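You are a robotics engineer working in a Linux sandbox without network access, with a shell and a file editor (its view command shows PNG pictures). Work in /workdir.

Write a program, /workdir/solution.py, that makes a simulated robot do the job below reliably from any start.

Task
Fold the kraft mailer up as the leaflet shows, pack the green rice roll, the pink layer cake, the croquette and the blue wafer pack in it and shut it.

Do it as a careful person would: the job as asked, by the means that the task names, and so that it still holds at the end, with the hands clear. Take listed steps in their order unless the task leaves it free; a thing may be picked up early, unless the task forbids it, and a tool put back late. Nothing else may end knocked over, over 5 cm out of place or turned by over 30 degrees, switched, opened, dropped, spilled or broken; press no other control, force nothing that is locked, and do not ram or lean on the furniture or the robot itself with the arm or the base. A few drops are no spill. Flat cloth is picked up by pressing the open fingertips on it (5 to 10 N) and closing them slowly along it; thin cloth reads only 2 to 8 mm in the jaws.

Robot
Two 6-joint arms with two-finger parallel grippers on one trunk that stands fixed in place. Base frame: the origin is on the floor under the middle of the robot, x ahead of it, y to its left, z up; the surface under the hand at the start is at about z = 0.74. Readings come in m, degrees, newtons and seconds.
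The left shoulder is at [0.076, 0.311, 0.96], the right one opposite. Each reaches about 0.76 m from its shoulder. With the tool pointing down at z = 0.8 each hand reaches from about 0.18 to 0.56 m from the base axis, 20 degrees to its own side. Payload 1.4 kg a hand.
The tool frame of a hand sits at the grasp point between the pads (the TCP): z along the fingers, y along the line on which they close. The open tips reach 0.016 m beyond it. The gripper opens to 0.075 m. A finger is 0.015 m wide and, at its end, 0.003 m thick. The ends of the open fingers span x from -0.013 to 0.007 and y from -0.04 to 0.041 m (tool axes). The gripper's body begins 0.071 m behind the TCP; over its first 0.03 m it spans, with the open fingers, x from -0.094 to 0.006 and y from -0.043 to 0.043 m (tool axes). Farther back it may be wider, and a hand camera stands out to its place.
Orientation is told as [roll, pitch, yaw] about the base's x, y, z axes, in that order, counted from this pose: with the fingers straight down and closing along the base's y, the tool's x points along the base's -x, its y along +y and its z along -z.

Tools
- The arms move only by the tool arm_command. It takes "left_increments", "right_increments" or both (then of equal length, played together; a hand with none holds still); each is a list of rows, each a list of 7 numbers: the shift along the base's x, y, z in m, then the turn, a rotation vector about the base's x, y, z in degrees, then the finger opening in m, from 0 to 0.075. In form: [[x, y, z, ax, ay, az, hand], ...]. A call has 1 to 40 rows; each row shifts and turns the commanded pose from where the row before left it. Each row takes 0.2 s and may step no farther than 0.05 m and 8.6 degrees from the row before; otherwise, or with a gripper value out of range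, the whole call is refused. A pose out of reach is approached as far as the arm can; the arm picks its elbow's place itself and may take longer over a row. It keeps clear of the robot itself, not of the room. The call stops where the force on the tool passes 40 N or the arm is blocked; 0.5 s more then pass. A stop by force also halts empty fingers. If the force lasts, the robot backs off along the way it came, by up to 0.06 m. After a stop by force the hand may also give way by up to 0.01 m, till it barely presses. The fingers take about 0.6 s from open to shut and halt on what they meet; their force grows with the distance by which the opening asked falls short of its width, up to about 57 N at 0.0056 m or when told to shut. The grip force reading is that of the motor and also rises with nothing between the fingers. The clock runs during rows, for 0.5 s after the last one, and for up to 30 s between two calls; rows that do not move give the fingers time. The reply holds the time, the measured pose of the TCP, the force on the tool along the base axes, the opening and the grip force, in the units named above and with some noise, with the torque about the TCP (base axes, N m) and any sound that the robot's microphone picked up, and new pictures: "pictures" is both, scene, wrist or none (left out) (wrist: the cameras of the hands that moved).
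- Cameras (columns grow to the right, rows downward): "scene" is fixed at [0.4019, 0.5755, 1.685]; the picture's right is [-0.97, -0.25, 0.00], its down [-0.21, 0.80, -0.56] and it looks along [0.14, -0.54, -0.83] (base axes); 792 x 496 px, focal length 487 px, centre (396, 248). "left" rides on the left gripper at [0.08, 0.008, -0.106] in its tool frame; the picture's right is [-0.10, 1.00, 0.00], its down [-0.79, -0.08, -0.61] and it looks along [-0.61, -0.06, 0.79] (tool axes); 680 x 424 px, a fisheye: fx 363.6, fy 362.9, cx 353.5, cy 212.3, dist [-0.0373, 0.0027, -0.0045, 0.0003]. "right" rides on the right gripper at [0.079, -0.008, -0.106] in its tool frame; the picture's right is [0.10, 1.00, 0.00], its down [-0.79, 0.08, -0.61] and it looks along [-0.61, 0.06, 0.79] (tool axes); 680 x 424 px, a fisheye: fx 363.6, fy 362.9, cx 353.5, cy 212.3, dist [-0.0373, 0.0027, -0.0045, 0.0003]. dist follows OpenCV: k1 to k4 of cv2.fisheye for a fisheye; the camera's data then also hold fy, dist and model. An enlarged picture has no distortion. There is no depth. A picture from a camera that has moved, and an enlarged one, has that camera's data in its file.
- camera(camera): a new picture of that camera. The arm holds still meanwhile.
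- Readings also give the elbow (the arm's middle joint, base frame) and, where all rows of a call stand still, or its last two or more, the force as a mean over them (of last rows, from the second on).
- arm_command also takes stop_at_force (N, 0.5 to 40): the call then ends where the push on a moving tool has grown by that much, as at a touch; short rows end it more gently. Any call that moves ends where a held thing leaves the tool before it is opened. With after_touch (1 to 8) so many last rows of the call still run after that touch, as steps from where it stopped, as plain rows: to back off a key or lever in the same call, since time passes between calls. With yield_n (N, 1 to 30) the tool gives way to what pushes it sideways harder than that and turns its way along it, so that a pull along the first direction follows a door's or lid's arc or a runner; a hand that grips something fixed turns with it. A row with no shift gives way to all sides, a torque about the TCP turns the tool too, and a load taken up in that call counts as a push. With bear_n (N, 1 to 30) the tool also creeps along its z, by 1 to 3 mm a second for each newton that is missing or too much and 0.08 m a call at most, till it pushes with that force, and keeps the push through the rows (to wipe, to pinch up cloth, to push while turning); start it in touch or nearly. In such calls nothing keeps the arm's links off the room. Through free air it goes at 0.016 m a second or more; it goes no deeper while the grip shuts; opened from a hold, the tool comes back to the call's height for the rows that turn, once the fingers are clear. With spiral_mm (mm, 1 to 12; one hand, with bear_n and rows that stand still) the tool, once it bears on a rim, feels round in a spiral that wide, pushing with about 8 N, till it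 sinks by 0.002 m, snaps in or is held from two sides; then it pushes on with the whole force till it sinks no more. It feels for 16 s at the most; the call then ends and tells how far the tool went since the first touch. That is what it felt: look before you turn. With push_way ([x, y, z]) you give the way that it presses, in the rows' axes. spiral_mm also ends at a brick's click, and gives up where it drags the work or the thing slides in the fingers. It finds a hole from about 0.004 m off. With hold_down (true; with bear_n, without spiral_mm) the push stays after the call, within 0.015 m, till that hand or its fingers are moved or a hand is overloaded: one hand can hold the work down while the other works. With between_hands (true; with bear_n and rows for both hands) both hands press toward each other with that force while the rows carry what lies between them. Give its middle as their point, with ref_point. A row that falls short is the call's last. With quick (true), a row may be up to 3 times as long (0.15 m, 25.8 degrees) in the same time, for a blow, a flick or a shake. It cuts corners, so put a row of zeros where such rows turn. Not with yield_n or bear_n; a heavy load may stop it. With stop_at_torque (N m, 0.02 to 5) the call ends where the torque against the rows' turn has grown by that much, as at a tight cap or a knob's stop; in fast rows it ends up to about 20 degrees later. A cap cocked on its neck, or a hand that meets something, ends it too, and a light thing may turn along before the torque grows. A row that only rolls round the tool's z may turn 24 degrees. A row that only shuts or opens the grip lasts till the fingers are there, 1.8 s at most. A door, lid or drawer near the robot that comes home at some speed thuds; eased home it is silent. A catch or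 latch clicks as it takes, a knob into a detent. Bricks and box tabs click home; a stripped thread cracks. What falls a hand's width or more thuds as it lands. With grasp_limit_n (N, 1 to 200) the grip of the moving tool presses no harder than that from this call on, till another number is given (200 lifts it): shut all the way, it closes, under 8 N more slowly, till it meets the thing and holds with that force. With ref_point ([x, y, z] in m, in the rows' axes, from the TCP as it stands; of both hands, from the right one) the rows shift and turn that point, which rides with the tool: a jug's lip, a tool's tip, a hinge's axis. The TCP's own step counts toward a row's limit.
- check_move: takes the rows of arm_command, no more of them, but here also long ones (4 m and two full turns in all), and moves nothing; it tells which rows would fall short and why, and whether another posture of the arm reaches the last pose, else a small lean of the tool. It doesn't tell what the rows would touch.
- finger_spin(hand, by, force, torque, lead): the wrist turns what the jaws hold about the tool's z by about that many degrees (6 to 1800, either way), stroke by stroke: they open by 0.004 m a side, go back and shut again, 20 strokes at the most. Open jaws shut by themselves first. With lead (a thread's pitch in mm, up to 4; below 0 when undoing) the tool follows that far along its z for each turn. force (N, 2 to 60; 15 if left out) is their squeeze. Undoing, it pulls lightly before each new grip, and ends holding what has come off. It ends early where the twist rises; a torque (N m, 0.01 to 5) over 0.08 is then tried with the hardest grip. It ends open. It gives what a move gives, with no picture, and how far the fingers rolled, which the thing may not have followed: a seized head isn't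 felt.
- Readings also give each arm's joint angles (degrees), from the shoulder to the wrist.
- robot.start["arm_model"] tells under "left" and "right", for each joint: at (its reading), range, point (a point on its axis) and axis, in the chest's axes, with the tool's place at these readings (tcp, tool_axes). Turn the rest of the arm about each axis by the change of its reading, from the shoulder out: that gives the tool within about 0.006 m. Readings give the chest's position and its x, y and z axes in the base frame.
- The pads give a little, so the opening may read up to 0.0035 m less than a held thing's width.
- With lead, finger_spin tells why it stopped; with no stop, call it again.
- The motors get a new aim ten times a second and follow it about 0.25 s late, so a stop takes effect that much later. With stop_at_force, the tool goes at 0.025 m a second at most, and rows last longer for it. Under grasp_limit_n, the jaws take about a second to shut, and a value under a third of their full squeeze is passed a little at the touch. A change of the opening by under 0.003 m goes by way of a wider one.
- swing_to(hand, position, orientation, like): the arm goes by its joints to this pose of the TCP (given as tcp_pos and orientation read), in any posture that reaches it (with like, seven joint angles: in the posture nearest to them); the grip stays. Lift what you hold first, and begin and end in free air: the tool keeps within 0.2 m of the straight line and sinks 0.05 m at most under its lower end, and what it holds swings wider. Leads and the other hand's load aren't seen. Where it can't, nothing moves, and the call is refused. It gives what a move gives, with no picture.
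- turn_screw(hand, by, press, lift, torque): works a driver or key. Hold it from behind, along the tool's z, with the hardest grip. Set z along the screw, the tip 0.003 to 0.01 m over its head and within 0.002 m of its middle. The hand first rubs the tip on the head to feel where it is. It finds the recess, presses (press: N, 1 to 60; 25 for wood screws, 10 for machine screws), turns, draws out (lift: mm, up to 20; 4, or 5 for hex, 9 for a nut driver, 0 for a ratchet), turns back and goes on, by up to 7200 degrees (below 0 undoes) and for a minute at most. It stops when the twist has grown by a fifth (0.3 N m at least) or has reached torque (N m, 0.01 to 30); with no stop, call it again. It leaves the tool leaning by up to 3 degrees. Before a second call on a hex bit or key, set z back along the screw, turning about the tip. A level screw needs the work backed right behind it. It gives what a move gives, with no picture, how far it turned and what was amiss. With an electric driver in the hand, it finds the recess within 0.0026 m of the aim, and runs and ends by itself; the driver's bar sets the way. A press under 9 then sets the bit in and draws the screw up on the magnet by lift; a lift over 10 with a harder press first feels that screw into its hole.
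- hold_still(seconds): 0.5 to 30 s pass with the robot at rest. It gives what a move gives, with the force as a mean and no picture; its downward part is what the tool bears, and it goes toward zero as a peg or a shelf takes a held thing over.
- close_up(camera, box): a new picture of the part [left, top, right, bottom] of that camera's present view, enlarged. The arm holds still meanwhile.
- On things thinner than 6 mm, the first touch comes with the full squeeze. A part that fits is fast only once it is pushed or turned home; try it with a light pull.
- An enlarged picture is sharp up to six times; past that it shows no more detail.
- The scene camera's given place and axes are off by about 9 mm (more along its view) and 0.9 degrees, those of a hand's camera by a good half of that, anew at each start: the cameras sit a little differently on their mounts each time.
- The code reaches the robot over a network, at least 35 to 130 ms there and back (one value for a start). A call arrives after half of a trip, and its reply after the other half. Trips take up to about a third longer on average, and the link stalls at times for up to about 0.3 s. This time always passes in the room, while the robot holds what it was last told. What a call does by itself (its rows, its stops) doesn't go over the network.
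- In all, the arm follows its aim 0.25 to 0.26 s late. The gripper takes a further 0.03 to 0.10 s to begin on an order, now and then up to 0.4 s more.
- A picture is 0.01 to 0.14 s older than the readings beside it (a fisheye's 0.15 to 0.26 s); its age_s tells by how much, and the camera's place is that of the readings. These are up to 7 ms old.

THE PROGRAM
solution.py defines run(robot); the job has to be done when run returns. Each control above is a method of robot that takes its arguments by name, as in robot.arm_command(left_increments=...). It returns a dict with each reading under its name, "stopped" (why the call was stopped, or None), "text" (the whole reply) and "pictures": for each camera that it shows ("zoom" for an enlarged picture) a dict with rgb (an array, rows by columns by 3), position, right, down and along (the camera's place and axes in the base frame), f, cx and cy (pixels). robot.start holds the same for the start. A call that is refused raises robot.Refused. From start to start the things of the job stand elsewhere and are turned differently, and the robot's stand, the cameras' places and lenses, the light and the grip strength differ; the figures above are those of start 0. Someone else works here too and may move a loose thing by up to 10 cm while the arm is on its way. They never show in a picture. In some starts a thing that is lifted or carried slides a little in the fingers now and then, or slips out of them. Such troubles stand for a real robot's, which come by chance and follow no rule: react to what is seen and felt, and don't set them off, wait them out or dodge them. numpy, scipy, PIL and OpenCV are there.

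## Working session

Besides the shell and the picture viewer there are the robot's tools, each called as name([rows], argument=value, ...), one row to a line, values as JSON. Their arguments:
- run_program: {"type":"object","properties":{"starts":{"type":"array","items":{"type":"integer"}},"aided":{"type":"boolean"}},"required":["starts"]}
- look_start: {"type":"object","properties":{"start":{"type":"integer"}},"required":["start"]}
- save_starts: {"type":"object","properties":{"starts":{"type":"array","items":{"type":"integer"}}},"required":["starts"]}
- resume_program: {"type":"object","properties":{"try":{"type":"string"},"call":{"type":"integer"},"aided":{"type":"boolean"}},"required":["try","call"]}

Start 0 reads:
clock: 0.0
left_tcp_pos: [0.3307, 0.5196, 0.9512]
left_orientation: [0.7, -0.1, 0.1]
left_wrist_force: [0.3, 0.2, -0.3]
left_wrist_torque: [-0.02, 0.01, -0.01]
left_gripper_width: 0.075
left_grip_force: 0.1
left_joint angles: [-34.7, 24.5, 0.0, 81.2, 73.8, 90.5, -34.6]
left_elbow: [0.166, 0.3741, 1.1975]
right_tcp_pos: [0.3592, -0.1616, 0.9519]
right_orientation: [0.3, 0.1, 0.2]
right_wrist_force: [-0.4, -0.3, 0.0]
right_wrist_torque: [0.02, -0.03, -0.03]
right_gripper_width: 0.0748
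right_grip_force: 0.1
right_joint angles: [21.8, 21.8, 0.0, 84.9, 73.3, 89.7, 21.7]
right_elbow: [0.1704, -0.2559, 1.205]
chest position: [-0.0001, 0.0001, 0.9601]
chest axes: [[1.0, 0.0, 0.0], [0.0, 1.0, 0.0], [0.0, 0.0, 1.0]]
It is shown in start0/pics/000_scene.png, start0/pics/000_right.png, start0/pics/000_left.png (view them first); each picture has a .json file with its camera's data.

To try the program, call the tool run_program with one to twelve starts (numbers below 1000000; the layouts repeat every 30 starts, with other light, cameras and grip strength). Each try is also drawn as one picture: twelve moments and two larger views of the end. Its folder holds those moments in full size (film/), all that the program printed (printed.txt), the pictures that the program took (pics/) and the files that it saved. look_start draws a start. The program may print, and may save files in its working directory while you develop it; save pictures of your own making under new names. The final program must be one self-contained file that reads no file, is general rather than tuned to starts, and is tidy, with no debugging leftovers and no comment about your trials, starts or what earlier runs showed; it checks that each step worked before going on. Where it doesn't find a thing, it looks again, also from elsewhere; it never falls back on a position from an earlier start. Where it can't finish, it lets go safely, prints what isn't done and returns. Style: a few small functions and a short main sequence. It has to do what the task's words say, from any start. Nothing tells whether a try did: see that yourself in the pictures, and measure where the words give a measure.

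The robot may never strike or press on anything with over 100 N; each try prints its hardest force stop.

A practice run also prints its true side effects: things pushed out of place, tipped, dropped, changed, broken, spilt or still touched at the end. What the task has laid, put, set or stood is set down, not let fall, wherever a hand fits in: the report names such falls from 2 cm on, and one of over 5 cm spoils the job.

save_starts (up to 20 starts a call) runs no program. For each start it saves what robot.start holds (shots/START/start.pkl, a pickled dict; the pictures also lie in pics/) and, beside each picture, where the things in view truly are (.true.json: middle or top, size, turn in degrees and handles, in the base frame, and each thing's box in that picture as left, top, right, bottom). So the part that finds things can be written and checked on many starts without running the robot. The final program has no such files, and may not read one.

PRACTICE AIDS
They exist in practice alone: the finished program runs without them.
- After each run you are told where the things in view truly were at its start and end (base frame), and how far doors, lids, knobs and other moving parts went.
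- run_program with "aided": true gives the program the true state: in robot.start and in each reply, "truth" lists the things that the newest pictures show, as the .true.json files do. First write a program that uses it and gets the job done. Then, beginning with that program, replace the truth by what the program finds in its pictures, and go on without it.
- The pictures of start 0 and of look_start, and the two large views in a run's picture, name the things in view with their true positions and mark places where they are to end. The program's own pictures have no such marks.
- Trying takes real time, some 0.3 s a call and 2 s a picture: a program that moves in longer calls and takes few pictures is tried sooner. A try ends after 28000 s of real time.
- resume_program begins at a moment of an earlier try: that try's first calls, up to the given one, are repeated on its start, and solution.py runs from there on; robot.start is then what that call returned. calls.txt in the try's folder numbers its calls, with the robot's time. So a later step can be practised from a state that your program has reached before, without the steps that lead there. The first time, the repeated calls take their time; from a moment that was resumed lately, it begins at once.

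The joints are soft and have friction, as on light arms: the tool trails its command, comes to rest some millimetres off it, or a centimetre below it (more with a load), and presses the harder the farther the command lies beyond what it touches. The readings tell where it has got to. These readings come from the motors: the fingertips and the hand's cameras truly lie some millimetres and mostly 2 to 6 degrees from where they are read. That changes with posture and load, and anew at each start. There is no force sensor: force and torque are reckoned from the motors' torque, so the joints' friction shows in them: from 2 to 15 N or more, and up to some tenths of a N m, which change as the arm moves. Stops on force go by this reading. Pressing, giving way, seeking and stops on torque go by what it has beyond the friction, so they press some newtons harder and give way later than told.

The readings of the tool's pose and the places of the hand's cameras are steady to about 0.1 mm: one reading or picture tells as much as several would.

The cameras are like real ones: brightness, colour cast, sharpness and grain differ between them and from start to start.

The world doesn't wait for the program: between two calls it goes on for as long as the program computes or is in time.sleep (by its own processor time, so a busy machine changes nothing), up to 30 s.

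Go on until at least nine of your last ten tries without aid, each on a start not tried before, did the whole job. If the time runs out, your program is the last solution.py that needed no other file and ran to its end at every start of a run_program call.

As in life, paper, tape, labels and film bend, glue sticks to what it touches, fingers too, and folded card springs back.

```bash
cd /workdir; ls -laR . | head -50; nproc; free -g; python3 -c "import numpy, scipy, cv2, PIL; print(numpy.__version__, scipy.__version__, cv2.__version__, PIL.__version__)"; cat start0/pics/*.json
```

```text
.:
total 16
drwxr-xr-x  4 agent agent 4096 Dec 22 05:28 .
drwxr-xr-x 22 root  root  4096 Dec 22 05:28 ..
drwxr-xr-x  2 agent agent 4096 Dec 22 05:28 pics
drwxr-xr-x  3 agent agent 4096 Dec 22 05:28 start0

./pics:
total 8
drwxr-xr-x 2 agent agent 4096 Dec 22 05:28 .
drwxr-xr-x 4 agent agent 4096 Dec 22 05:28 ..

./start0:
total 12
drwxr-xr-x 3 agent agent 4096 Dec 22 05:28 .
drwxr-xr-x 4 agent agent 4096 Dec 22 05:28 ..
drwxr-xr-x 2 agent agent 4096 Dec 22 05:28 pics

./start0/pics:
total 1216
drwxr-xr-x 2 agent agent   4096 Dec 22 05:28 .
drwxr-xr-x 3 agent agent   4096 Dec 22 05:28 ..
-rw-r--r-- 1 agent agent    274 Jan  1  1970 000_left.json
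-rw-r--r-- 1 agent agent 352893 Jan  1  1970 000_left.png
-rw-r--r-- 1 agent agent    274 Jan  1  1970 000_right.json
-rw-r--r-- 1 agent agent 360396 Jan  1  1970 000_right.png
-rw-r--r-- 1 agent agent    196 Jan  1  1970 000_scene.json
-rw-r--r-- 1 agent agent 505166 Jan  1  1970 000_scene.png
2
               total        used        free      shared  buff/cache   available
Mem:               3           0           3           0           0           3
Swap:              0           0           0
2.3.5 1.16.1 4.12.0 12.3.0
{"position": [0.2507, 0.5268, 1.0577], "right": [0.0954, 0.9954, 0.012], "down": [0.7854, -0.0826, 0.6134], "along": [0.6115, -0.0491, -0.7897], "f": 363.6, "cx": 353.5, "cy": 212.3, "fy": 362.9, "dist": [-0.0373, 0.0027, -0.0045, 0.0003], "model": "fisheye", "age_s": 0.24}{"position": [0.28, -0.1704, 1.0578], "right": [-0.1014, 0.9948, 0.0055], "down": [0.7874, 0.0768, 0.6116], "along": [0.6081, 0.0663, -0.7911], "f": 363.6, "cx": 353.5, "cy": 212.3, "fy": 362.9, "dist": [-0.0373, 0.0027, -0.0045, 0.0003], "model": "fisheye", "age_s": 0.253}{"position": [0.4019, 0.5755, 1.685], "right": [-0.9686, -0.2486, 0.0], "down": [-0.2061, 0.803, -0.5591], "along": [0.139, -0.5416, -0.8291], "f": 487.4, "cx": 396.0, "cy": 248.0, "age_s": 0.063}
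```

View /workdir/start0/pics/000_scene.png

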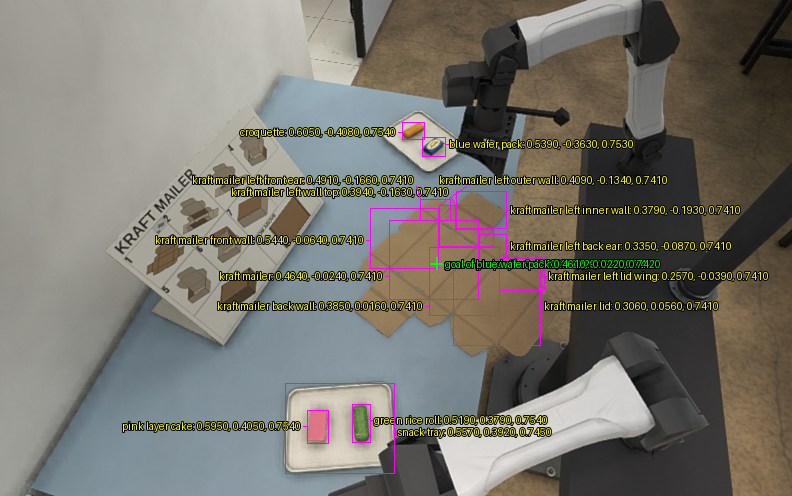

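View /workdir/start0/pics/000_right.png

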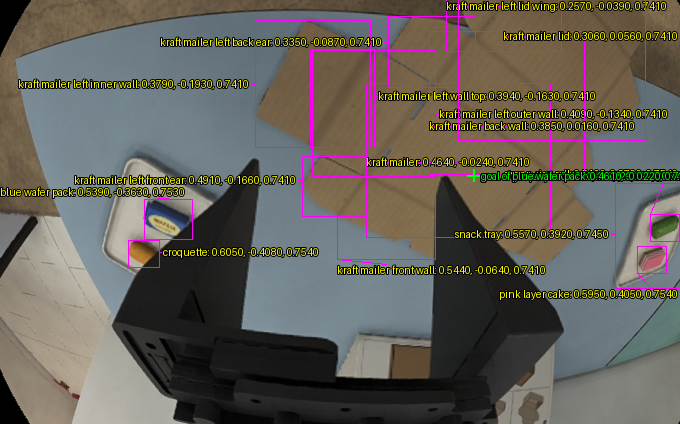

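View /workdir/start0/pics/000_left.png

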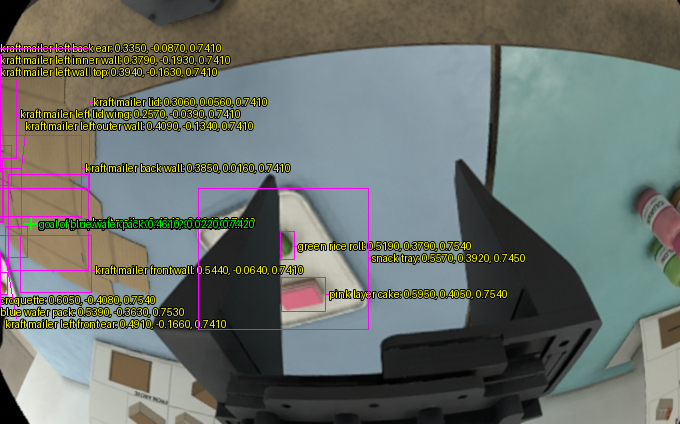

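save_starts(starts=[0,1,2,3,4,5,6,7,8,9,10,11,12,13,14,15,16,17,18,19])

```text
shots/0: start.pkl, pics/000_scene.true.json, pics/000_right.true.json, pics/000_left.true.json
shots/1: start.pkl, pics/000_scene.true.json, pics/000_right.true.json, pics/000_left.true.json
shots/2: start.pkl, pics/000_scene.true.json, pics/000_right.true.json, pics/000_left.true.json
shots/3: start.pkl, pics/000_scene.true.json, pics/000_right.true.json, pics/000_left.true.json
shots/4: start.pkl, pics/000_scene.true.json, pics/000_right.true.json, pics/000_left.true.json
shots/5: start.pkl, pics/000_scene.true.json, pics/000_right.true.json, pics/000_left.true.json
shots/6: start.pkl, pics/000_scene.true.json, pics/000_right.true.json, pics/000_left.true.json
shots/7: start.pkl, pics/000_scene.true.json, pics/000_right.true.json, pics/000_left.true.json
shots/8: start.pkl, pics/000_scene.true.json, pics/000_right.true.json, pics/000_left.true.json
shots/9: start.pkl, pics/000_scene.true.json, pics/000_right.true.json, pics/000_left.true.json
shots/10: start.pkl, pics/000_scene.true.json, pics/000_right.true.json, pics/000_left.true.json
shots/11: start.pkl, pics/000_scene.true.json, pics/000_right.true.json, pics/000_left.true.json
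shots/12: start.pkl, pics/000_scene.true.json, pics/000_right.true.json, pics/000_left.true.json
shots/13: start.pkl, pics/000_scene.true.json, pics/000_right.true.json, pics/000_left.true.json
shots/14: start.pkl, pics/000_scene.true.json, pics/000_right.true.json, pics/000_left.true.json
shots/15: start.pkl, pics/000_scene.true.json, pics/000_right.true.json, pics/000_left.true.json
shots/16: start.pkl, pics/000_scene.true.json, pics/000_right.true.json, pics/000_left.true.json
shots/17: start.pkl, pics/000_scene.true.json, pics/000_right.true.json, pics/000_left.true.json
shots/18: start.pkl, pics/000_scene.true.json, pics/000_right.true.json, pics/000_left.true.json
shots/19: start.pkl, pics/000_scene.true.json, pics/000_right.true.json, pics/000_left.true.json
```

```bash
cd /workdir; ls -R shots/0; cat shots/0/pics/000_scene.true.json; echo; python3 -c "
import pickle
d=pickle.load(open('shots/0/start.pkl','rb'))
for k,v in d.items():
    if k=='pictures':
        for c,p in v.items(): print(c,{a:(b.shape if a=='rgb' else b) for a,b in p.items()})
    else: print(k,':',v)
"
```

```text
shots/0:
pics
start.pkl

shots/0/pics:
000_left.json
000_left.png
000_left.true.json
000_right.json
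000_right.png
000_right.true.json
000_scene.json
000_scene.png
000_scene.true.json
{"time_s": 0.0, "things": [{"name": "kraft mailer", "centre": [0.464, -0.024, 0.741], "size": [0.183, 0.116, 0.002], "yaw": 63.0, "tilt": 0, "foot_top_z": [0.74, 0.742], "box": [389, 220, 478, 299]}, {"name": "green rice roll", "centre": [0.519, 0.379, 0.754], "size": [0.066, 0.028, 0.021], "yaw": -67.0, "tilt": 0, "foot_top_z": [0.744, 0.765], "box": [352, 404, 370, 442]}, {"name": "kraft mailer inside", "top": [0.461, -0.022, 0.742], "size": [0.144, 0.09], "yaw": 63.0}, {"name": "pink layer cake", "centre": [0.595, 0.405, 0.754], "size": [0.054, 0.032, 0.02], "yaw": -76.0, "tilt": 0, "foot_top_z": [0.744, 0.764], "box": [307, 410, 328, 443]}, {"name": "croquette", "centre": [0.605, -0.408, 0.754], "size": [0.066, 0.027, 0.021], "yaw": 52.0, "tilt": 0, "foot_top_z": [0.744, 0.765], "box": [402, 122, 424, 139]}, {"name": "blue wafer pack", "centre": [0.539, -0.363, 0.753], "size": [0.061, 0.032, 0.018], "yaw": 61.0, "tilt": 0, "foot_top_z": [0.744, 0.762], "box": [422, 137, 445, 156]}, {"name": "kraft mailer left wall top", "centre": [0.394, -0.163, 0.741], "moves": "turns", "axis": [-0.89, 0.45, 0.0], "pivot": [0.395, -0.161, 0.741], "now": 0.0, "shut_open": [90.0, 0.0], "box": [455, 205, 493, 229]}, {"name": "kraft mailer left inner wall", "centre": [0.379, -0.193, 0.741], "handles": [[0.369, -0.213, 0.741]], "moves": "turns", "axis": [-0.89, 0.45, 0.0], "pivot": [0.393, -0.166, 0.741], "now": 0.0, "shut_open": [90.0, 0.0], "box": [456, 191, 506, 228]}, {"name": "kraft mailer left outer wall", "centre": [0.409, -0.134, 0.741], "moves": "turns", "axis": [-0.89, 0.45, 0.0], "pivot": [0.423, -0.106, 0.741], "now": -0.0, "shut_open": [90.0, 0.0], "box": [439, 205, 493, 246]}, {"name": "kraft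 mailer left back ear", "centre": [0.335, -0.087, 0.741], "handles": [[0.329, -0.107, 0.741]], "moves": "turns", "axis": [-0.89, 0.45, 0.0], "pivot": [0.344, -0.063, 0.741], "now": 0.0, "shut_open": [90.0, 0.0], "box": [479, 234, 506, 261]}, {"name": "kraft mailer left front ear", "centre": [0.491, -0.166, 0.741], "handles": [[0.478, -0.182, 0.741]], "moves": "turns", "axis": [-0.89, 0.45, 0.0], "pivot": [0.504, -0.144, 0.741], "now": -0.0, "shut_open": [90.0, 0.0], "box": [420, 199, 450, 220]}, {"name": "kraft mailer left lid wing", "centre": [0.257, -0.039, 0.741], "handles": [[0.236, -0.054, 0.741]], "moves": "turns", "axis": [-0.89, 0.45, 0.0], "pivot": [0.27, -0.019, 0.741], "now": 0.0, "shut_open": [90.0, 0.0], "box": [499, 258, 544, 290]}, {"name": "kraft mailer back wall", "centre": [0.385, 0.016, 0.741], "moves": "turns", "axis": [0.45, 0.89, 0.0], "pivot": [0.413, 0.002, 0.741], "now": -0.0, "shut_open": [90.0, 0.0], "box": [429, 247, 499, 315]}, {"name": "kraft mailer front wall", "centre": [0.544, -0.064, 0.741], "moves": "turns", "axis": [-0.45, -0.89, 0.0], "pivot": [0.516, -0.05, 0.741], "now": 0.0, "shut_open": [90.0, 0.0], "box": [370, 208, 438, 268]}, {"name": "kraft mailer lid", "centre": [0.306, 0.056, 0.741], "moves": "turns", "axis": [0.45, 0.89, 0.0], "pivot": [0.357, 0.03, 0.741], "now": -0.0, "shut_open": [90.0, 0.0], "box": [453, 263, 540, 345]}, {"name": "snack tray", "centre": [0.557, 0.392, 0.745], "size": [0.15, 0.2, 0.011], "yaw": -71.0, "tilt": 0, "foot_top_z": [0.74, 0.751], "box": [285, 383, 394, 473]}]}
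stopped : None
text : clock: 0.0
left_tcp_pos: [0.3307, 0.5196, 0.9512]
left_orientation: [0.7, -0.1, 0.1]
left_wrist_force: [0.3, 0.2, -0.3]
left_wrist_torque: [-0.02, 0.01, -0.01]
left_gripper_width: 0.075
left_grip_force: 0.1
left_joint angles: [-34.7, 24.5, 0.0, 81.2, 73.8, 90.5, -34.6]
left_elbow: [0.166, 0.3741, 1.1975]
right_tcp_pos: [0.3592, -0.1616, 0.9519]
right_orientation: [0.3, 0.1, 0.2]
right_wrist_force: [-0.4, -0.3, 0.0]
right_wrist_torque: [0.02, -0.03, -0.03]
right_gripper_width: 0.0748
right_grip_force: 0.1
right_joint angles: [21.8, 21.8, 0.0, 84.9, 73.3, 89.7, 21.7]
right_elbow: [0.1704, -0.2559, 1.205]
chest position: [-0.0001, 0.0001, 0.9601]
chest axes: [[1.0, 0.0, 0.0], [0.0, 1.0, 0.0], [0.0, 0.0, 1.0]]
clock : 0.0
left_tcp_pos : [0.3307, 0.5196, 0.9512]
left_orientation : [0.7, -0.1, 0.1]
left_wrist_force : [0.3, 0.2, -0.3]
left_wrist_torque : [-0.02, 0.01, -0.01]
left_gripper_width : 0.075
left_grip_force : 0.1
left_joint angles : [-34.7, 24.5, 0.0, 81.2, 73.8, 90.5, -34.6]
left_elbow : [0.166, 0.3741, 1.1975]
right_tcp_pos : [0.3592, -0.1616, 0.9519]
right_orientation : [0.3, 0.1, 0.2]
right_wrist_force : [-0.4, -0.3, 0.0]
right_wrist_torque : [0.02, -0.03, -0.03]
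right_gripper_width : 0.0748
right_grip_force : 0.1
right_joint angles : [21.8, 21.8, 0.0, 84.9, 73.3, 89.7, 21.7]
right_elbow : [0.1704, -0.2559, 1.205]
chest position : [-0.0001, 0.0001, 0.9601]
chest axes : [[1.0, 0.0, 0.0], [0.0, 1.0, 0.0], [0.0, 0.0, 1.0]]
scene {'position': array([0.4019, 0.5755, 1.685 ]), 'right': array([-0.9686, -0.2486,  0.    ]), 'down': array([-0.2061,  0.803 , -0.5591]), 'along': array([ 0.139 , -0.5416, -0.8291]), 'f': 487.4, 'cx': 396.0, 'cy': 248.0, 'age_s': 0.063, 'rgb': (496, 792, 3)}
right {'position': array([ 0.28  , -0.1704,  1.0578]), 'right': array([-0.1014,  0.9948,  0.0055]), 'down': array([0.7874, 0.0768, 0.6116]), 'along': array([ 0.6081,  0.0663, -0.7911]), 'f': 363.6, 'cx': 353.5, 'cy': 212.3, 'fy': 362.9, 'dist': array([-0.0373,  0.0027, -0.0045,  0.0003]), 'model': 'fisheye', 'age_s': 0.253, 'rgb': (424, 680, 3)}
left {'position': array([0.2507, 0.5268, 1.0577]), 'right': array([0.0954, 0.9954, 0.012 ]), 'down': array([ 0.7854, -0.0826,  0.6134]), 'along': array([ 0.6115, -0.0491, -0.7897]), 'f': 363.6, 'cx': 353.5, 'cy': 212.3, 'fy': 362.9, 'dist': array([-0.0373,  0.0027, -0.0045,  0.0003]), 'model': 'fisheye', 'age_s': 0.24, 'rgb': (424, 680, 3)}
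arm_model : {'left': {'at': [-34.7, 24.53, 0.0, 81.22, 73.79, 90.5, -34.62], 'range': [[-148.0, 173.0], [-88.0, 118.0], [0.0, 0.0], [2.0, 175.0], [-88.0, 88.0], [2.0, 178.0], [-118.0, 118.0]], 'point': [[0.06, 0.3, -0.0409], [0.0765, 0.3114, 0.0], [0.0765, 0.3114, 0.0], [0.1666, 0.3738, 0.2402], [0.3738, 0.5173, 0.2314], [0.4068, 0.5401, 0.1577], [0.3744, 0.518, 0.1221]], 'axis': [[0.0, 0.0, -1.0], [-0.5692, 0.8222, 0.0], [0.0, 0.0, 0.0], [-0.5692, 0.8222, 0.0], [-0.5692, 0.8222, 0.0], [0.8221, 0.5692, 0.008], [-0.0016, -0.0118, 0.9999]], 'slides': [False, False, False, False, False, False, False], 'tcp': [0.3306, 0.5195, -0.0089], 'tool_axes': [[-1.0, -0.0014, -0.0016], [-0.0014, 0.9999, 0.0118], [0.0016, 0.0118, -0.9999]]}, 'right': {'at': [21.83, 21.83, 0.0, 84.9, 73.26, 89.66, 21.66], 'range': [[-148.0, 173.0], [-88.0, 118.0], [0.0, 0.0], [2.0, 175.0], [-88.0, 88.0], [2.0, 178.0], [-118.0, 118.0]], 'point': [[0.06, -0.3, -0.0409], [0.0786, -0.2925, 0.0], [0.0786, -0.2925, 0.0], [0.1697, -0.256, 0.2451], [0.4035, -0.1624, 0.232], [0.4402, -0.1477, 0.158], [0.4035, -0.1622, 0.1227]], 'axis': [[0.0, 0.0, 1.0], [-0.3718, 0.9283, 0.0], [0.0, 0.0, 0.0], [-0.3718, 0.9283, 0.0], [-0.3718, 0.9283, 0.0], [-0.9283, -0.3718, -0.0003], [-0.0019, 0.0057, -1.0]], 'slides': [False, False, False, False, False, False, False], 'tcp': [0.3592, -0.1616, -0.0082], 'tool_axes': [[-1.0, -0.003, 0.0019], [-0.003, 1.0, 0.0057], [-0.0019, 0.0057, -1.0]]}}
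```

save_starts(starts=[20,21,22,23,24,25,26,27,28,29])

```text
shots/20: start.pkl, pics/000_scene.true.json, pics/000_right.true.json, pics/000_left.true.json
shots/21: start.pkl, pics/000_scene.true.json, pics/000_right.true.json, pics/000_left.true.json
shots/22: start.pkl, pics/000_scene.true.json, pics/000_right.true.json, pics/000_left.true.json
shots/23: start.pkl, pics/000_scene.true.json, pics/000_right.true.json, pics/000_left.true.json
shots/24: start.pkl, pics/000_scene.true.json, pics/000_right.true.json, pics/000_left.true.json
shots/25: start.pkl, pics/000_scene.true.json, pics/000_right.true.json, pics/000_left.true.json
shots/26: start.pkl, pics/000_scene.true.json, pics/000_right.true.json, pics/000_left.true.json
shots/27: start.pkl, pics/000_scene.true.json, pics/000_right.true.json, pics/000_left.true.json
shots/28: start.pkl, pics/000_scene.true.json, pics/000_right.true.json, pics/000_left.true.json
shots/29: start.pkl, pics/000_scene.true.json, pics/000_right.true.json, pics/000_left.true.json
```

```bash
cd /workdir; mkdir -p tmp; cat > tools.py <<'E'
import pickle, json, numpy as np, cv2
from PIL import Image
def start(i): return pickle.load(open(f'/workdir/shots/{i}/start.pkl','rb'))
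def truth(i):
    T={}
    for c in ('scene','right','left'):
        for t in json.load(open(f'/workdir/shots/{i}/pics/000_{c}.true.json'))['things']:
            T.setdefault(t['name'],t)
    return T
def montage(ims,cols,path,scale=1.0,labels=None):
    ims=[cv2.resize(np.ascontiguousarray(i),None,fx=scale,fy=scale,interpolation=cv2.INTER_AREA if scale<1 else cv2.INTER_CUBIC) for i in ims]
    h=max(i.shape[0] for i in ims); w=max(i.shape[1] for i in ims)
    rows=(len(ims)+cols-1)//cols
    M=np.zeros((rows*h,cols*w,3),np.uint8)
    for k,i in enumerate(ims):
        r,c=divmod(k,cols); M[r*h:r*h+i.shape[0],c*w:c*w+i.shape[1]]=i
        if labels is not None: cv2.putText(M,str(labels[k]),(c*w+4,r*h+16),0,0.55,(255,255,0),2)
    Image.fromarray(M).save(path)
E
python3 -c "
from tools import *
for g in range(3):
    montage([start(i)['pictures']['scene']['rgb'] for i in range(g*10,g*10+10)][:9],3,f'tmp/m{g}.png',0.8,list(range(g*10,g*10+9)))
for i in range(30):
    T=truth(i)
    m=T['kraft mailer']
    print(i,m['centre'],m['size'],m['yaw'],T['kraft mailer inside']['size'], T['kraft mailer lid']['centre'] if 'kraft mailer lid' in T else None)
    print('     ',[(n,t['centre'],t['size'],t['yaw']) for n,t in T.items() if not n.startswith('kraft')])
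names=set()
for i in range(30): names|=set(truth(i))
print(sorted(names))
"
```

```text
0 [0.464, -0.024, 0.741] [0.183, 0.116, 0.002] 63.0 [0.144, 0.09] [0.306, 0.056, 0.741]
      [('green rice roll', [0.519, 0.379, 0.754], [0.066, 0.028, 0.021], -67.0), ('pink layer cake', [0.595, 0.405, 0.754], [0.054, 0.032, 0.02], -76.0), ('croquette', [0.605, -0.408, 0.754], [0.066, 0.027, 0.021], 52.0), ('blue wafer pack', [0.539, -0.363, 0.753], [0.061, 0.032, 0.018], 61.0), ('snack tray', [0.557, 0.392, 0.745], [0.15, 0.2, 0.011], -71.0)]
1 [0.5, -0.096, 0.741] [0.183, 0.116, 0.002] 49.0 [0.144, 0.09] [0.368, 0.021, 0.741]
      [('green rice roll', [0.456, 0.337, 0.754], [0.066, 0.028, 0.021], 56.0), ('pink layer cake', [0.393, 0.386, 0.754], [0.054, 0.032, 0.02], 47.0), ('croquette', [0.48, -0.408, 0.754], [0.066, 0.027, 0.021], -115.0), ('blue wafer pack', [0.555, -0.438, 0.753], [0.061, 0.032, 0.018], -106.0), ('snack tray', [0.425, 0.361, 0.745], [0.15, 0.2, 0.011], 52.0)]
2 [0.42, -0.076, 0.741] [0.183, 0.116, 0.002] -103.0 [0.144, 0.09] None
      [('green rice roll', [0.359, 0.427, 0.754], [0.066, 0.028, 0.021], -121.0), ('pink layer cake', [0.425, 0.382, 0.754], [0.054, 0.032, 0.02], -130.0), ('croquette', [0.57, -0.416, 0.754], [0.066, 0.027, 0.021], -6.0), ('blue wafer pack', [0.574, -0.336, 0.753], [0.061, 0.032, 0.018], 3.0), ('snack tray', [0.392, 0.404, 0.745], [0.15, 0.2, 0.011], -125.0), ('guava juice bottle', [0.4, 0.84, 0.794], [0.046, 0.046, 0.108], -115.0), ('mango juice bottle', [0.4, 0.92, 0.794], [0.046, 0.046, 0.108], -90.0)]
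3 [0.348, 0.072, 0.741] [0.183, 0.116, 0.002] -65.0 [0.144, 0.09] [0.509, 0.146, 0.741]
      [('green rice roll', [0.443, 0.464, 0.754], [0.066, 0.028, 0.021], 161.0), ('pink layer cake', [0.412, 0.391, 0.754], [0.054, 0.032, 0.02], 152.0), ('croquette', [0.427, -0.301, 0.754], [0.066, 0.027, 0.021], 137.0), ('blue wafer pack', [0.375, -0.362, 0.753], [0.061, 0.032, 0.018], 146.0)]
4 [0.509, -0.027, 0.741] [0.183, 0.116, 0.002] 101.0 [0.144, 0.09] [0.336, -0.061, 0.741]
      [('green rice roll', [0.351, 0.265, 0.754], [0.066, 0.028, 0.021], -37.0), ('pink layer cake', [0.403, 0.326, 0.754], [0.054, 0.032, 0.02], -46.0), ('croquette', [0.375, -0.527, 0.754], [0.066, 0.027, 0.021], -72.0), ('blue wafer pack', [0.45, -0.499, 0.753], [0.061, 0.032, 0.018], -63.0)]
5 [0.485, -0.148, 0.741] [0.183, 0.116, 0.002] 88.0 [0.144, 0.09] [0.308, -0.143, 0.741]
      [('green rice roll', [0.448, 0.245, 0.754], [0.066, 0.028, 0.021], -73.0), ('pink layer cake', [0.526, 0.262, 0.754], [0.054, 0.032, 0.02], -82.0), ('croquette', [0.335, -0.493, 0.754], [0.066, 0.027, 0.021], -105.0), ('blue wafer pack', [0.413, -0.51, 0.753], [0.061, 0.032, 0.018], -96.0)]
6 [0.43, 0.037, 0.741] [0.183, 0.116, 0.002] -122.0 [0.144, 0.09] None
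      [('green rice roll', [0.466, 0.374, 0.754], [0.066, 0.028, 0.021], -94.0), ('pink layer cake', [0.545, 0.362, 0.754], [0.054, 0.032, 0.02], -103.0), ('croquette', [0.362, -0.321, 0.754], [0.066, 0.027, 0.021], -151.0), ('blue wafer pack', [0.405, -0.388, 0.753], [0.061, 0.032, 0.018], -142.0)]
7 [0.407, -0.066, 0.741] [0.183, 0.116, 0.002] 32.0 [0.144, 0.09] [0.314, 0.085, 0.741]
      [('green rice roll', [0.46, 0.498, 0.754], [0.066, 0.028, 0.021], 127.0), ('pink layer cake', [0.393, 0.454, 0.754], [0.054, 0.032, 0.02], 118.0), ('croquette', [0.544, -0.324, 0.754], [0.066, 0.027, 0.021], 66.0), ('blue wafer pack', [0.469, -0.295, 0.753], [0.061, 0.032, 0.018], 75.0), ('snack tray', [0.427, 0.476, 0.745], [0.15, 0.2, 0.011], 123.0)]
8 [0.48, -0.253, 0.741] [0.183, 0.116, 0.002] 55.0 [0.144, 0.09] [0.335, -0.151, 0.741]
      [('green rice roll', [0.423, 0.206, 0.754], [0.066, 0.028, 0.021], -32.0), ('pink layer cake', [0.47, 0.27, 0.754], [0.054, 0.032, 0.02], -41.0), ('croquette', [0.525, -0.572, 0.754], [0.066, 0.027, 0.021], 71.0), ('blue wafer pack', [0.448, -0.55, 0.753], [0.061, 0.032, 0.018], 80.0), ('snack tray', [0.486, -0.561, 0.745], [0.15, 0.2, 0.011], 74.0)]
9 [0.465, 0.037, 0.741] [0.183, 0.116, 0.002] -144.0 [0.144, 0.09] None
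      [('green rice roll', [0.462, 0.4, 0.754], [0.066, 0.028, 0.021], 2.0), ('pink layer cake', [0.465, 0.48, 0.754], [0.054, 0.032, 0.02], -7.0), ('croquette', [0.35, -0.298, 0.754], [0.066, 0.027, 0.021], -104.0), ('blue wafer pack', [0.429, -0.312, 0.753], [0.061, 0.032, 0.018], -95.0), ('snack tray', [0.463, 0.44, 0.745], [0.15, 0.2, 0.011], -2.0)]
10 [0.404, 0.022, 0.741] [0.183, 0.116, 0.002] -132.0 [0.144, 0.09] None
      [('green rice roll', [0.443, 0.435, 0.754], [0.066, 0.028, 0.021], -138.0), ('pink layer cake', [0.492, 0.372, 0.754], [0.054, 0.032, 0.02], -147.0), ('croquette', [0.436, -0.45, 0.754], [0.066, 0.027, 0.021], -38.0), ('blue wafer pack', [0.482, -0.385, 0.753], [0.061, 0.032, 0.018], -29.0)]
11 [0.358, 0.036, 0.741] [0.183, 0.116, 0.002] -78.0 [0.144, 0.09] None
      [('green rice roll', [0.494, 0.461, 0.754], [0.066, 0.028, 0.021], 170.0), ('pink layer cake', [0.475, 0.384, 0.754], [0.054, 0.032, 0.02], 161.0), ('croquette', [0.291, -0.329, 0.754], [0.066, 0.027, 0.021], -32.0), ('blue wafer pack', [0.33, -0.259, 0.753], [0.061, 0.032, 0.018], -23.0)]
12 [0.442, 0.103, 0.741] [0.183, 0.116, 0.002] 48.0 [0.144, 0.09] [0.31, 0.221, 0.741]
      [('green rice roll', [0.356, 0.463, 0.754], [0.066, 0.028, 0.021], 2.0), ('pink layer cake', [0.358, 0.543, 0.754], [0.054, 0.032, 0.02], -7.0), ('croquette', [0.584, -0.351, 0.754], [0.066, 0.027, 0.021], 115.0), ('blue wafer pack', [0.513, -0.389, 0.753], [0.061, 0.032, 0.018], 124.0)]
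13 [0.347, -0.047, 0.741] [0.183, 0.116, 0.002] -139.0 [0.144, 0.09] [0.464, -0.179, 0.741]
      [('green rice roll', [0.446, 0.334, 0.754], [0.066, 0.028, 0.021], -113.0), ('pink layer cake', [0.518, 0.298, 0.754], [0.054, 0.032, 0.02], -122.0), ('croquette', [0.399, -0.447, 0.754], [0.066, 0.027, 0.021], -110.0), ('blue wafer pack', [0.475, -0.471, 0.753], [0.061, 0.032, 0.018], -101.0), ('snack tray', [0.482, 0.316, 0.745], [0.15, 0.2, 0.011], -117.0)]
14 [0.347, 0.019, 0.741] [0.183, 0.116, 0.002] 47.0 [0.144, 0.09] None
      [('green rice roll', [0.268, 0.458, 0.754], [0.066, 0.028, 0.021], -104.0), ('pink layer cake', [0.344, 0.434, 0.754], [0.054, 0.032, 0.02], -113.0), ('croquette', [0.411, -0.361, 0.754], [0.066, 0.027, 0.021], -83.0), ('blue wafer pack', [0.49, -0.347, 0.753], [0.061, 0.032, 0.018], -74.0)]
15 [0.432, 0.083, 0.741] [0.183, 0.116, 0.002] -72.0 [0.144, 0.09] None
      [('green rice roll', [0.443, 0.393, 0.754], [0.066, 0.028, 0.021], -84.0), ('pink layer cake', [0.523, 0.396, 0.754], [0.054, 0.032, 0.02], -93.0), ('croquette', [0.41, -0.343, 0.754], [0.066, 0.027, 0.021], 159.0), ('blue wafer pack', [0.385, -0.419, 0.753], [0.061, 0.032, 0.018], 168.0)]
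16 [0.461, 0.118, 0.741] [0.183, 0.116, 0.002] -96.0 [0.144, 0.09] None
      [('green rice roll', [0.657, 0.424, 0.754], [0.066, 0.028, 0.021], 68.0), ('pink layer cake', [0.585, 0.459, 0.754], [0.054, 0.032, 0.02], 59.0), ('croquette', [0.535, -0.36, 0.754], [0.066, 0.027, 0.021], 32.0), ('blue wafer pack', [0.49, -0.294, 0.753], [0.061, 0.032, 0.018], 41.0), ('snack tray', [0.512, -0.327, 0.745], [0.15, 0.2, 0.011], 35.0)]
17 [0.462, -0.105, 0.741] [0.183, 0.116, 0.002] -123.0 [0.144, 0.09] [0.609, -0.202, 0.741]
      [('green rice roll', [0.652, 0.244, 0.754], [0.066, 0.028, 0.021], 35.0), ('pink layer cake', [0.611, 0.312, 0.754], [0.054, 0.032, 0.02], 26.0), ('croquette', [0.503, -0.493, 0.754], [0.066, 0.027, 0.021], 1.0), ('blue wafer pack', [0.498, -0.413, 0.753], [0.061, 0.032, 0.018], 10.0)]
18 [0.355, 0.057, 0.741] [0.183, 0.116, 0.002] -51.0 [0.144, 0.09] [0.492, 0.169, 0.741]
      [('green rice roll', [0.422, 0.463, 0.754], [0.066, 0.028, 0.021], -168.0), ('pink layer cake', [0.433, 0.384, 0.754], [0.054, 0.032, 0.02], -177.0), ('croquette', [0.289, -0.334, 0.754], [0.066, 0.027, 0.021], -71.0), ('blue wafer pack', [0.364, -0.304, 0.753], [0.061, 0.032, 0.018], -62.0)]
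19 [0.396, -0.081, 0.741] [0.183, 0.116, 0.002] -86.0 [0.144, 0.09] None
      [('green rice roll', [0.576, 0.345, 0.754], [0.066, 0.028, 0.021], 115.0), ('pink layer cake', [0.502, 0.317, 0.754], [0.054, 0.032, 0.02], 106.0), ('croquette', [0.551, -0.355, 0.754], [0.066, 0.027, 0.021], 136.0), ('blue wafer pack', [0.498, -0.414, 0.753], [0.061, 0.032, 0.018], 145.0), ('snack tray', [0.539, 0.331, 0.745], [0.15, 0.2, 0.011], 111.0)]
20 [0.558, -0.081, 0.741] [0.183, 0.116, 0.002] 134.0 [0.144, 0.09] [0.43, -0.204, 0.741]
      [('green rice roll', [0.528, 0.333, 0.754], [0.066, 0.028, 0.021], 151.0), ('pink layer cake', [0.484, 0.266, 0.754], [0.054, 0.032, 0.02], 142.0), ('croquette', [0.556, -0.425, 0.754], [0.066, 0.027, 0.021], 146.0), ('blue wafer pack', [0.515, -0.494, 0.753], [0.061, 0.032, 0.018], 155.0)]
21 [0.446, 0.03, 0.741] [0.183, 0.116, 0.002] -120.0 [0.144, 0.09] None
      [('green rice roll', [0.52, 0.483, 0.754], [0.066, 0.028, 0.021], 141.0), ('pink layer cake', [0.466, 0.424, 0.754], [0.054, 0.032, 0.02], 132.0), ('croquette', [0.7, -0.339, 0.754], [0.066, 0.027, 0.021], 124.0), ('blue wafer pack', [0.636, -0.387, 0.753], [0.061, 0.032, 0.018], 133.0)]
22 [0.468, 0.099, 0.741] [0.183, 0.116, 0.002] -78.0 [0.144, 0.09] None
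      [('green rice roll', [0.594, 0.393, 0.754], [0.066, 0.028, 0.021], -104.0), ('pink layer cake', [0.67, 0.368, 0.754], [0.054, 0.032, 0.02], -113.0), ('croquette', [0.533, -0.3, 0.754], [0.066, 0.027, 0.021], 156.0), ('blue wafer pack', [0.504, -0.375, 0.753], [0.061, 0.032, 0.018], 165.0), ('snack tray', [0.519, -0.337, 0.745], [0.15, 0.2, 0.011], 159.0)]
23 [0.456, -0.045, 0.741] [0.183, 0.116, 0.002] -70.0 [0.144, 0.09] None
      [('green rice roll', [0.478, 0.355, 0.754], [0.066, 0.028, 0.021], 150.0), ('pink layer cake', [0.434, 0.289, 0.754], [0.054, 0.032, 0.02], 141.0), ('croquette', [0.673, -0.494, 0.754], [0.066, 0.027, 0.021], -72.0), ('blue wafer pack', [0.748, -0.465, 0.753], [0.061, 0.032, 0.018], -63.0), ('snack tray', [0.456, 0.322, 0.745], [0.15, 0.2, 0.011], 146.0)]
24 [0.45, 0.015, 0.741] [0.183, 0.116, 0.002] 172.0 [0.144, 0.09] [0.427, -0.16, 0.741]
      [('green rice roll', [0.46, 0.329, 0.754], [0.066, 0.028, 0.021], 14.0), ('pink layer cake', [0.446, 0.407, 0.754], [0.054, 0.032, 0.02], 5.0), ('croquette', [0.478, -0.501, 0.754], [0.066, 0.027, 0.021], 25.0), ('blue wafer pack', [0.44, -0.431, 0.753], [0.061, 0.032, 0.018], 34.0)]
25 [0.343, -0.188, 0.741] [0.183, 0.116, 0.002] 104.0 [0.144, 0.09] [0.172, -0.23, 0.741]
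      [('green rice roll', [0.517, 0.177, 0.754], [0.066, 0.028, 0.021], 75.0), ('pink layer cake', [0.442, 0.203, 0.754], [0.054, 0.032, 0.02], 66.0), ('croquette', [0.345, -0.514, 0.754], [0.066, 0.027, 0.021], -125.0), ('blue wafer pack', [0.413, -0.557, 0.753], [0.061, 0.032, 0.018], -116.0), ('snack tray', [0.379, -0.535, 0.745], [0.15, 0.2, 0.011], -122.0)]
26 [0.52, -0.1, 0.741] [0.183, 0.116, 0.002] 28.0 [0.144, 0.09] [0.437, 0.056, 0.741]
      [('green rice roll', [0.566, 0.286, 0.754], [0.066, 0.028, 0.021], -3.0), ('pink layer cake', [0.576, 0.366, 0.754], [0.054, 0.032, 0.02], -11.0), ('croquette', [0.629, -0.435, 0.754], [0.066, 0.027, 0.021], 90.0), ('blue wafer pack', [0.549, -0.439, 0.753], [0.061, 0.032, 0.018], 99.0), ('snack tray', [0.571, 0.326, 0.745], [0.15, 0.2, 0.011], -7.0)]
27 [0.353, -0.127, 0.741] [0.183, 0.116, 0.002] -105.0 [0.144, 0.09] None
      [('green rice roll', [0.494, 0.23, 0.754], [0.066, 0.028, 0.021], 62.0), ('pink layer cake', [0.426, 0.273, 0.754], [0.054, 0.032, 0.02], 53.0), ('croquette', [0.434, -0.468, 0.754], [0.066, 0.027, 0.021], -102.0), ('blue wafer pack', [0.513, -0.481, 0.753], [0.061, 0.032, 0.018], -93.0), ('snack tray', [0.46, 0.251, 0.745], [0.15, 0.2, 0.011], 58.0), ('guava juice bottle', [0.35, 0.74, 0.794], [0.046, 0.046, 0.108], -115.0), ('mango juice bottle', [0.35, 0.82, 0.794], [0.046, 0.046, 0.108], -90.0), ('melon juice bottle', [0.44, 0.82, 0.794], [0.046, 0.046, 0.108], -140.0)]
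28 [0.443, -0.024, 0.741] [0.183, 0.116, 0.002] -30.0 [0.144, 0.09] None
      [('green rice roll', [0.447, 0.486, 0.754], [0.066, 0.028, 0.021], 92.0), ('pink layer cake', [0.367, 0.488, 0.754], [0.054, 0.032, 0.02], 83.0), ('croquette', [0.466, -0.275, 0.754], [0.066, 0.027, 0.021], -160.0), ('blue wafer pack', [0.497, -0.348, 0.753], [0.061, 0.032, 0.018], -151.0), ('snack tray', [0.407, 0.487, 0.745], [0.15, 0.2, 0.011], 88.0)]
29 [0.375, -0.038, 0.741] [0.183, 0.116, 0.002] -103.0 [0.144, 0.09] None
      [('green rice roll', [0.408, 0.37, 0.754], [0.066, 0.028, 0.021], 106.0), ('pink layer cake', [0.33, 0.353, 0.754], [0.054, 0.032, 0.02], 97.0), ('croquette', [0.596, -0.406, 0.754], [0.066, 0.027, 0.021], -125.0), ('blue wafer pack', [0.664, -0.449, 0.753], [0.061, 0.032, 0.018], -116.0), ('snack tray', [0.369, 0.361, 0.745], [0.15, 0.2, 0.011], 102.0)]
['blue wafer pack', 'croquette', 'green rice roll', 'guava juice bottle', 'kraft mailer', 'kraft mailer back wall', 'kraft mailer front wall', 'kraft mailer inside', 'kraft mailer left back ear', 'kraft mailer left front ear', 'kraft mailer left inner wall', 'kraft mailer left lid wing', 'kraft mailer left outer wall', 'kraft mailer left wall top', 'kraft mailer lid', 'kraft mailer right back ear', 'kraft mailer right front ear', 'kraft mailer right inner wall', 'kraft mailer right lid wing', 'kraft mailer right outer wall', 'kraft mailer right wall top', 'kraft mailer tuck flap', 'mango juice bottle', 'melon juice bottle', 'pink layer cake', 'snack tray']
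```

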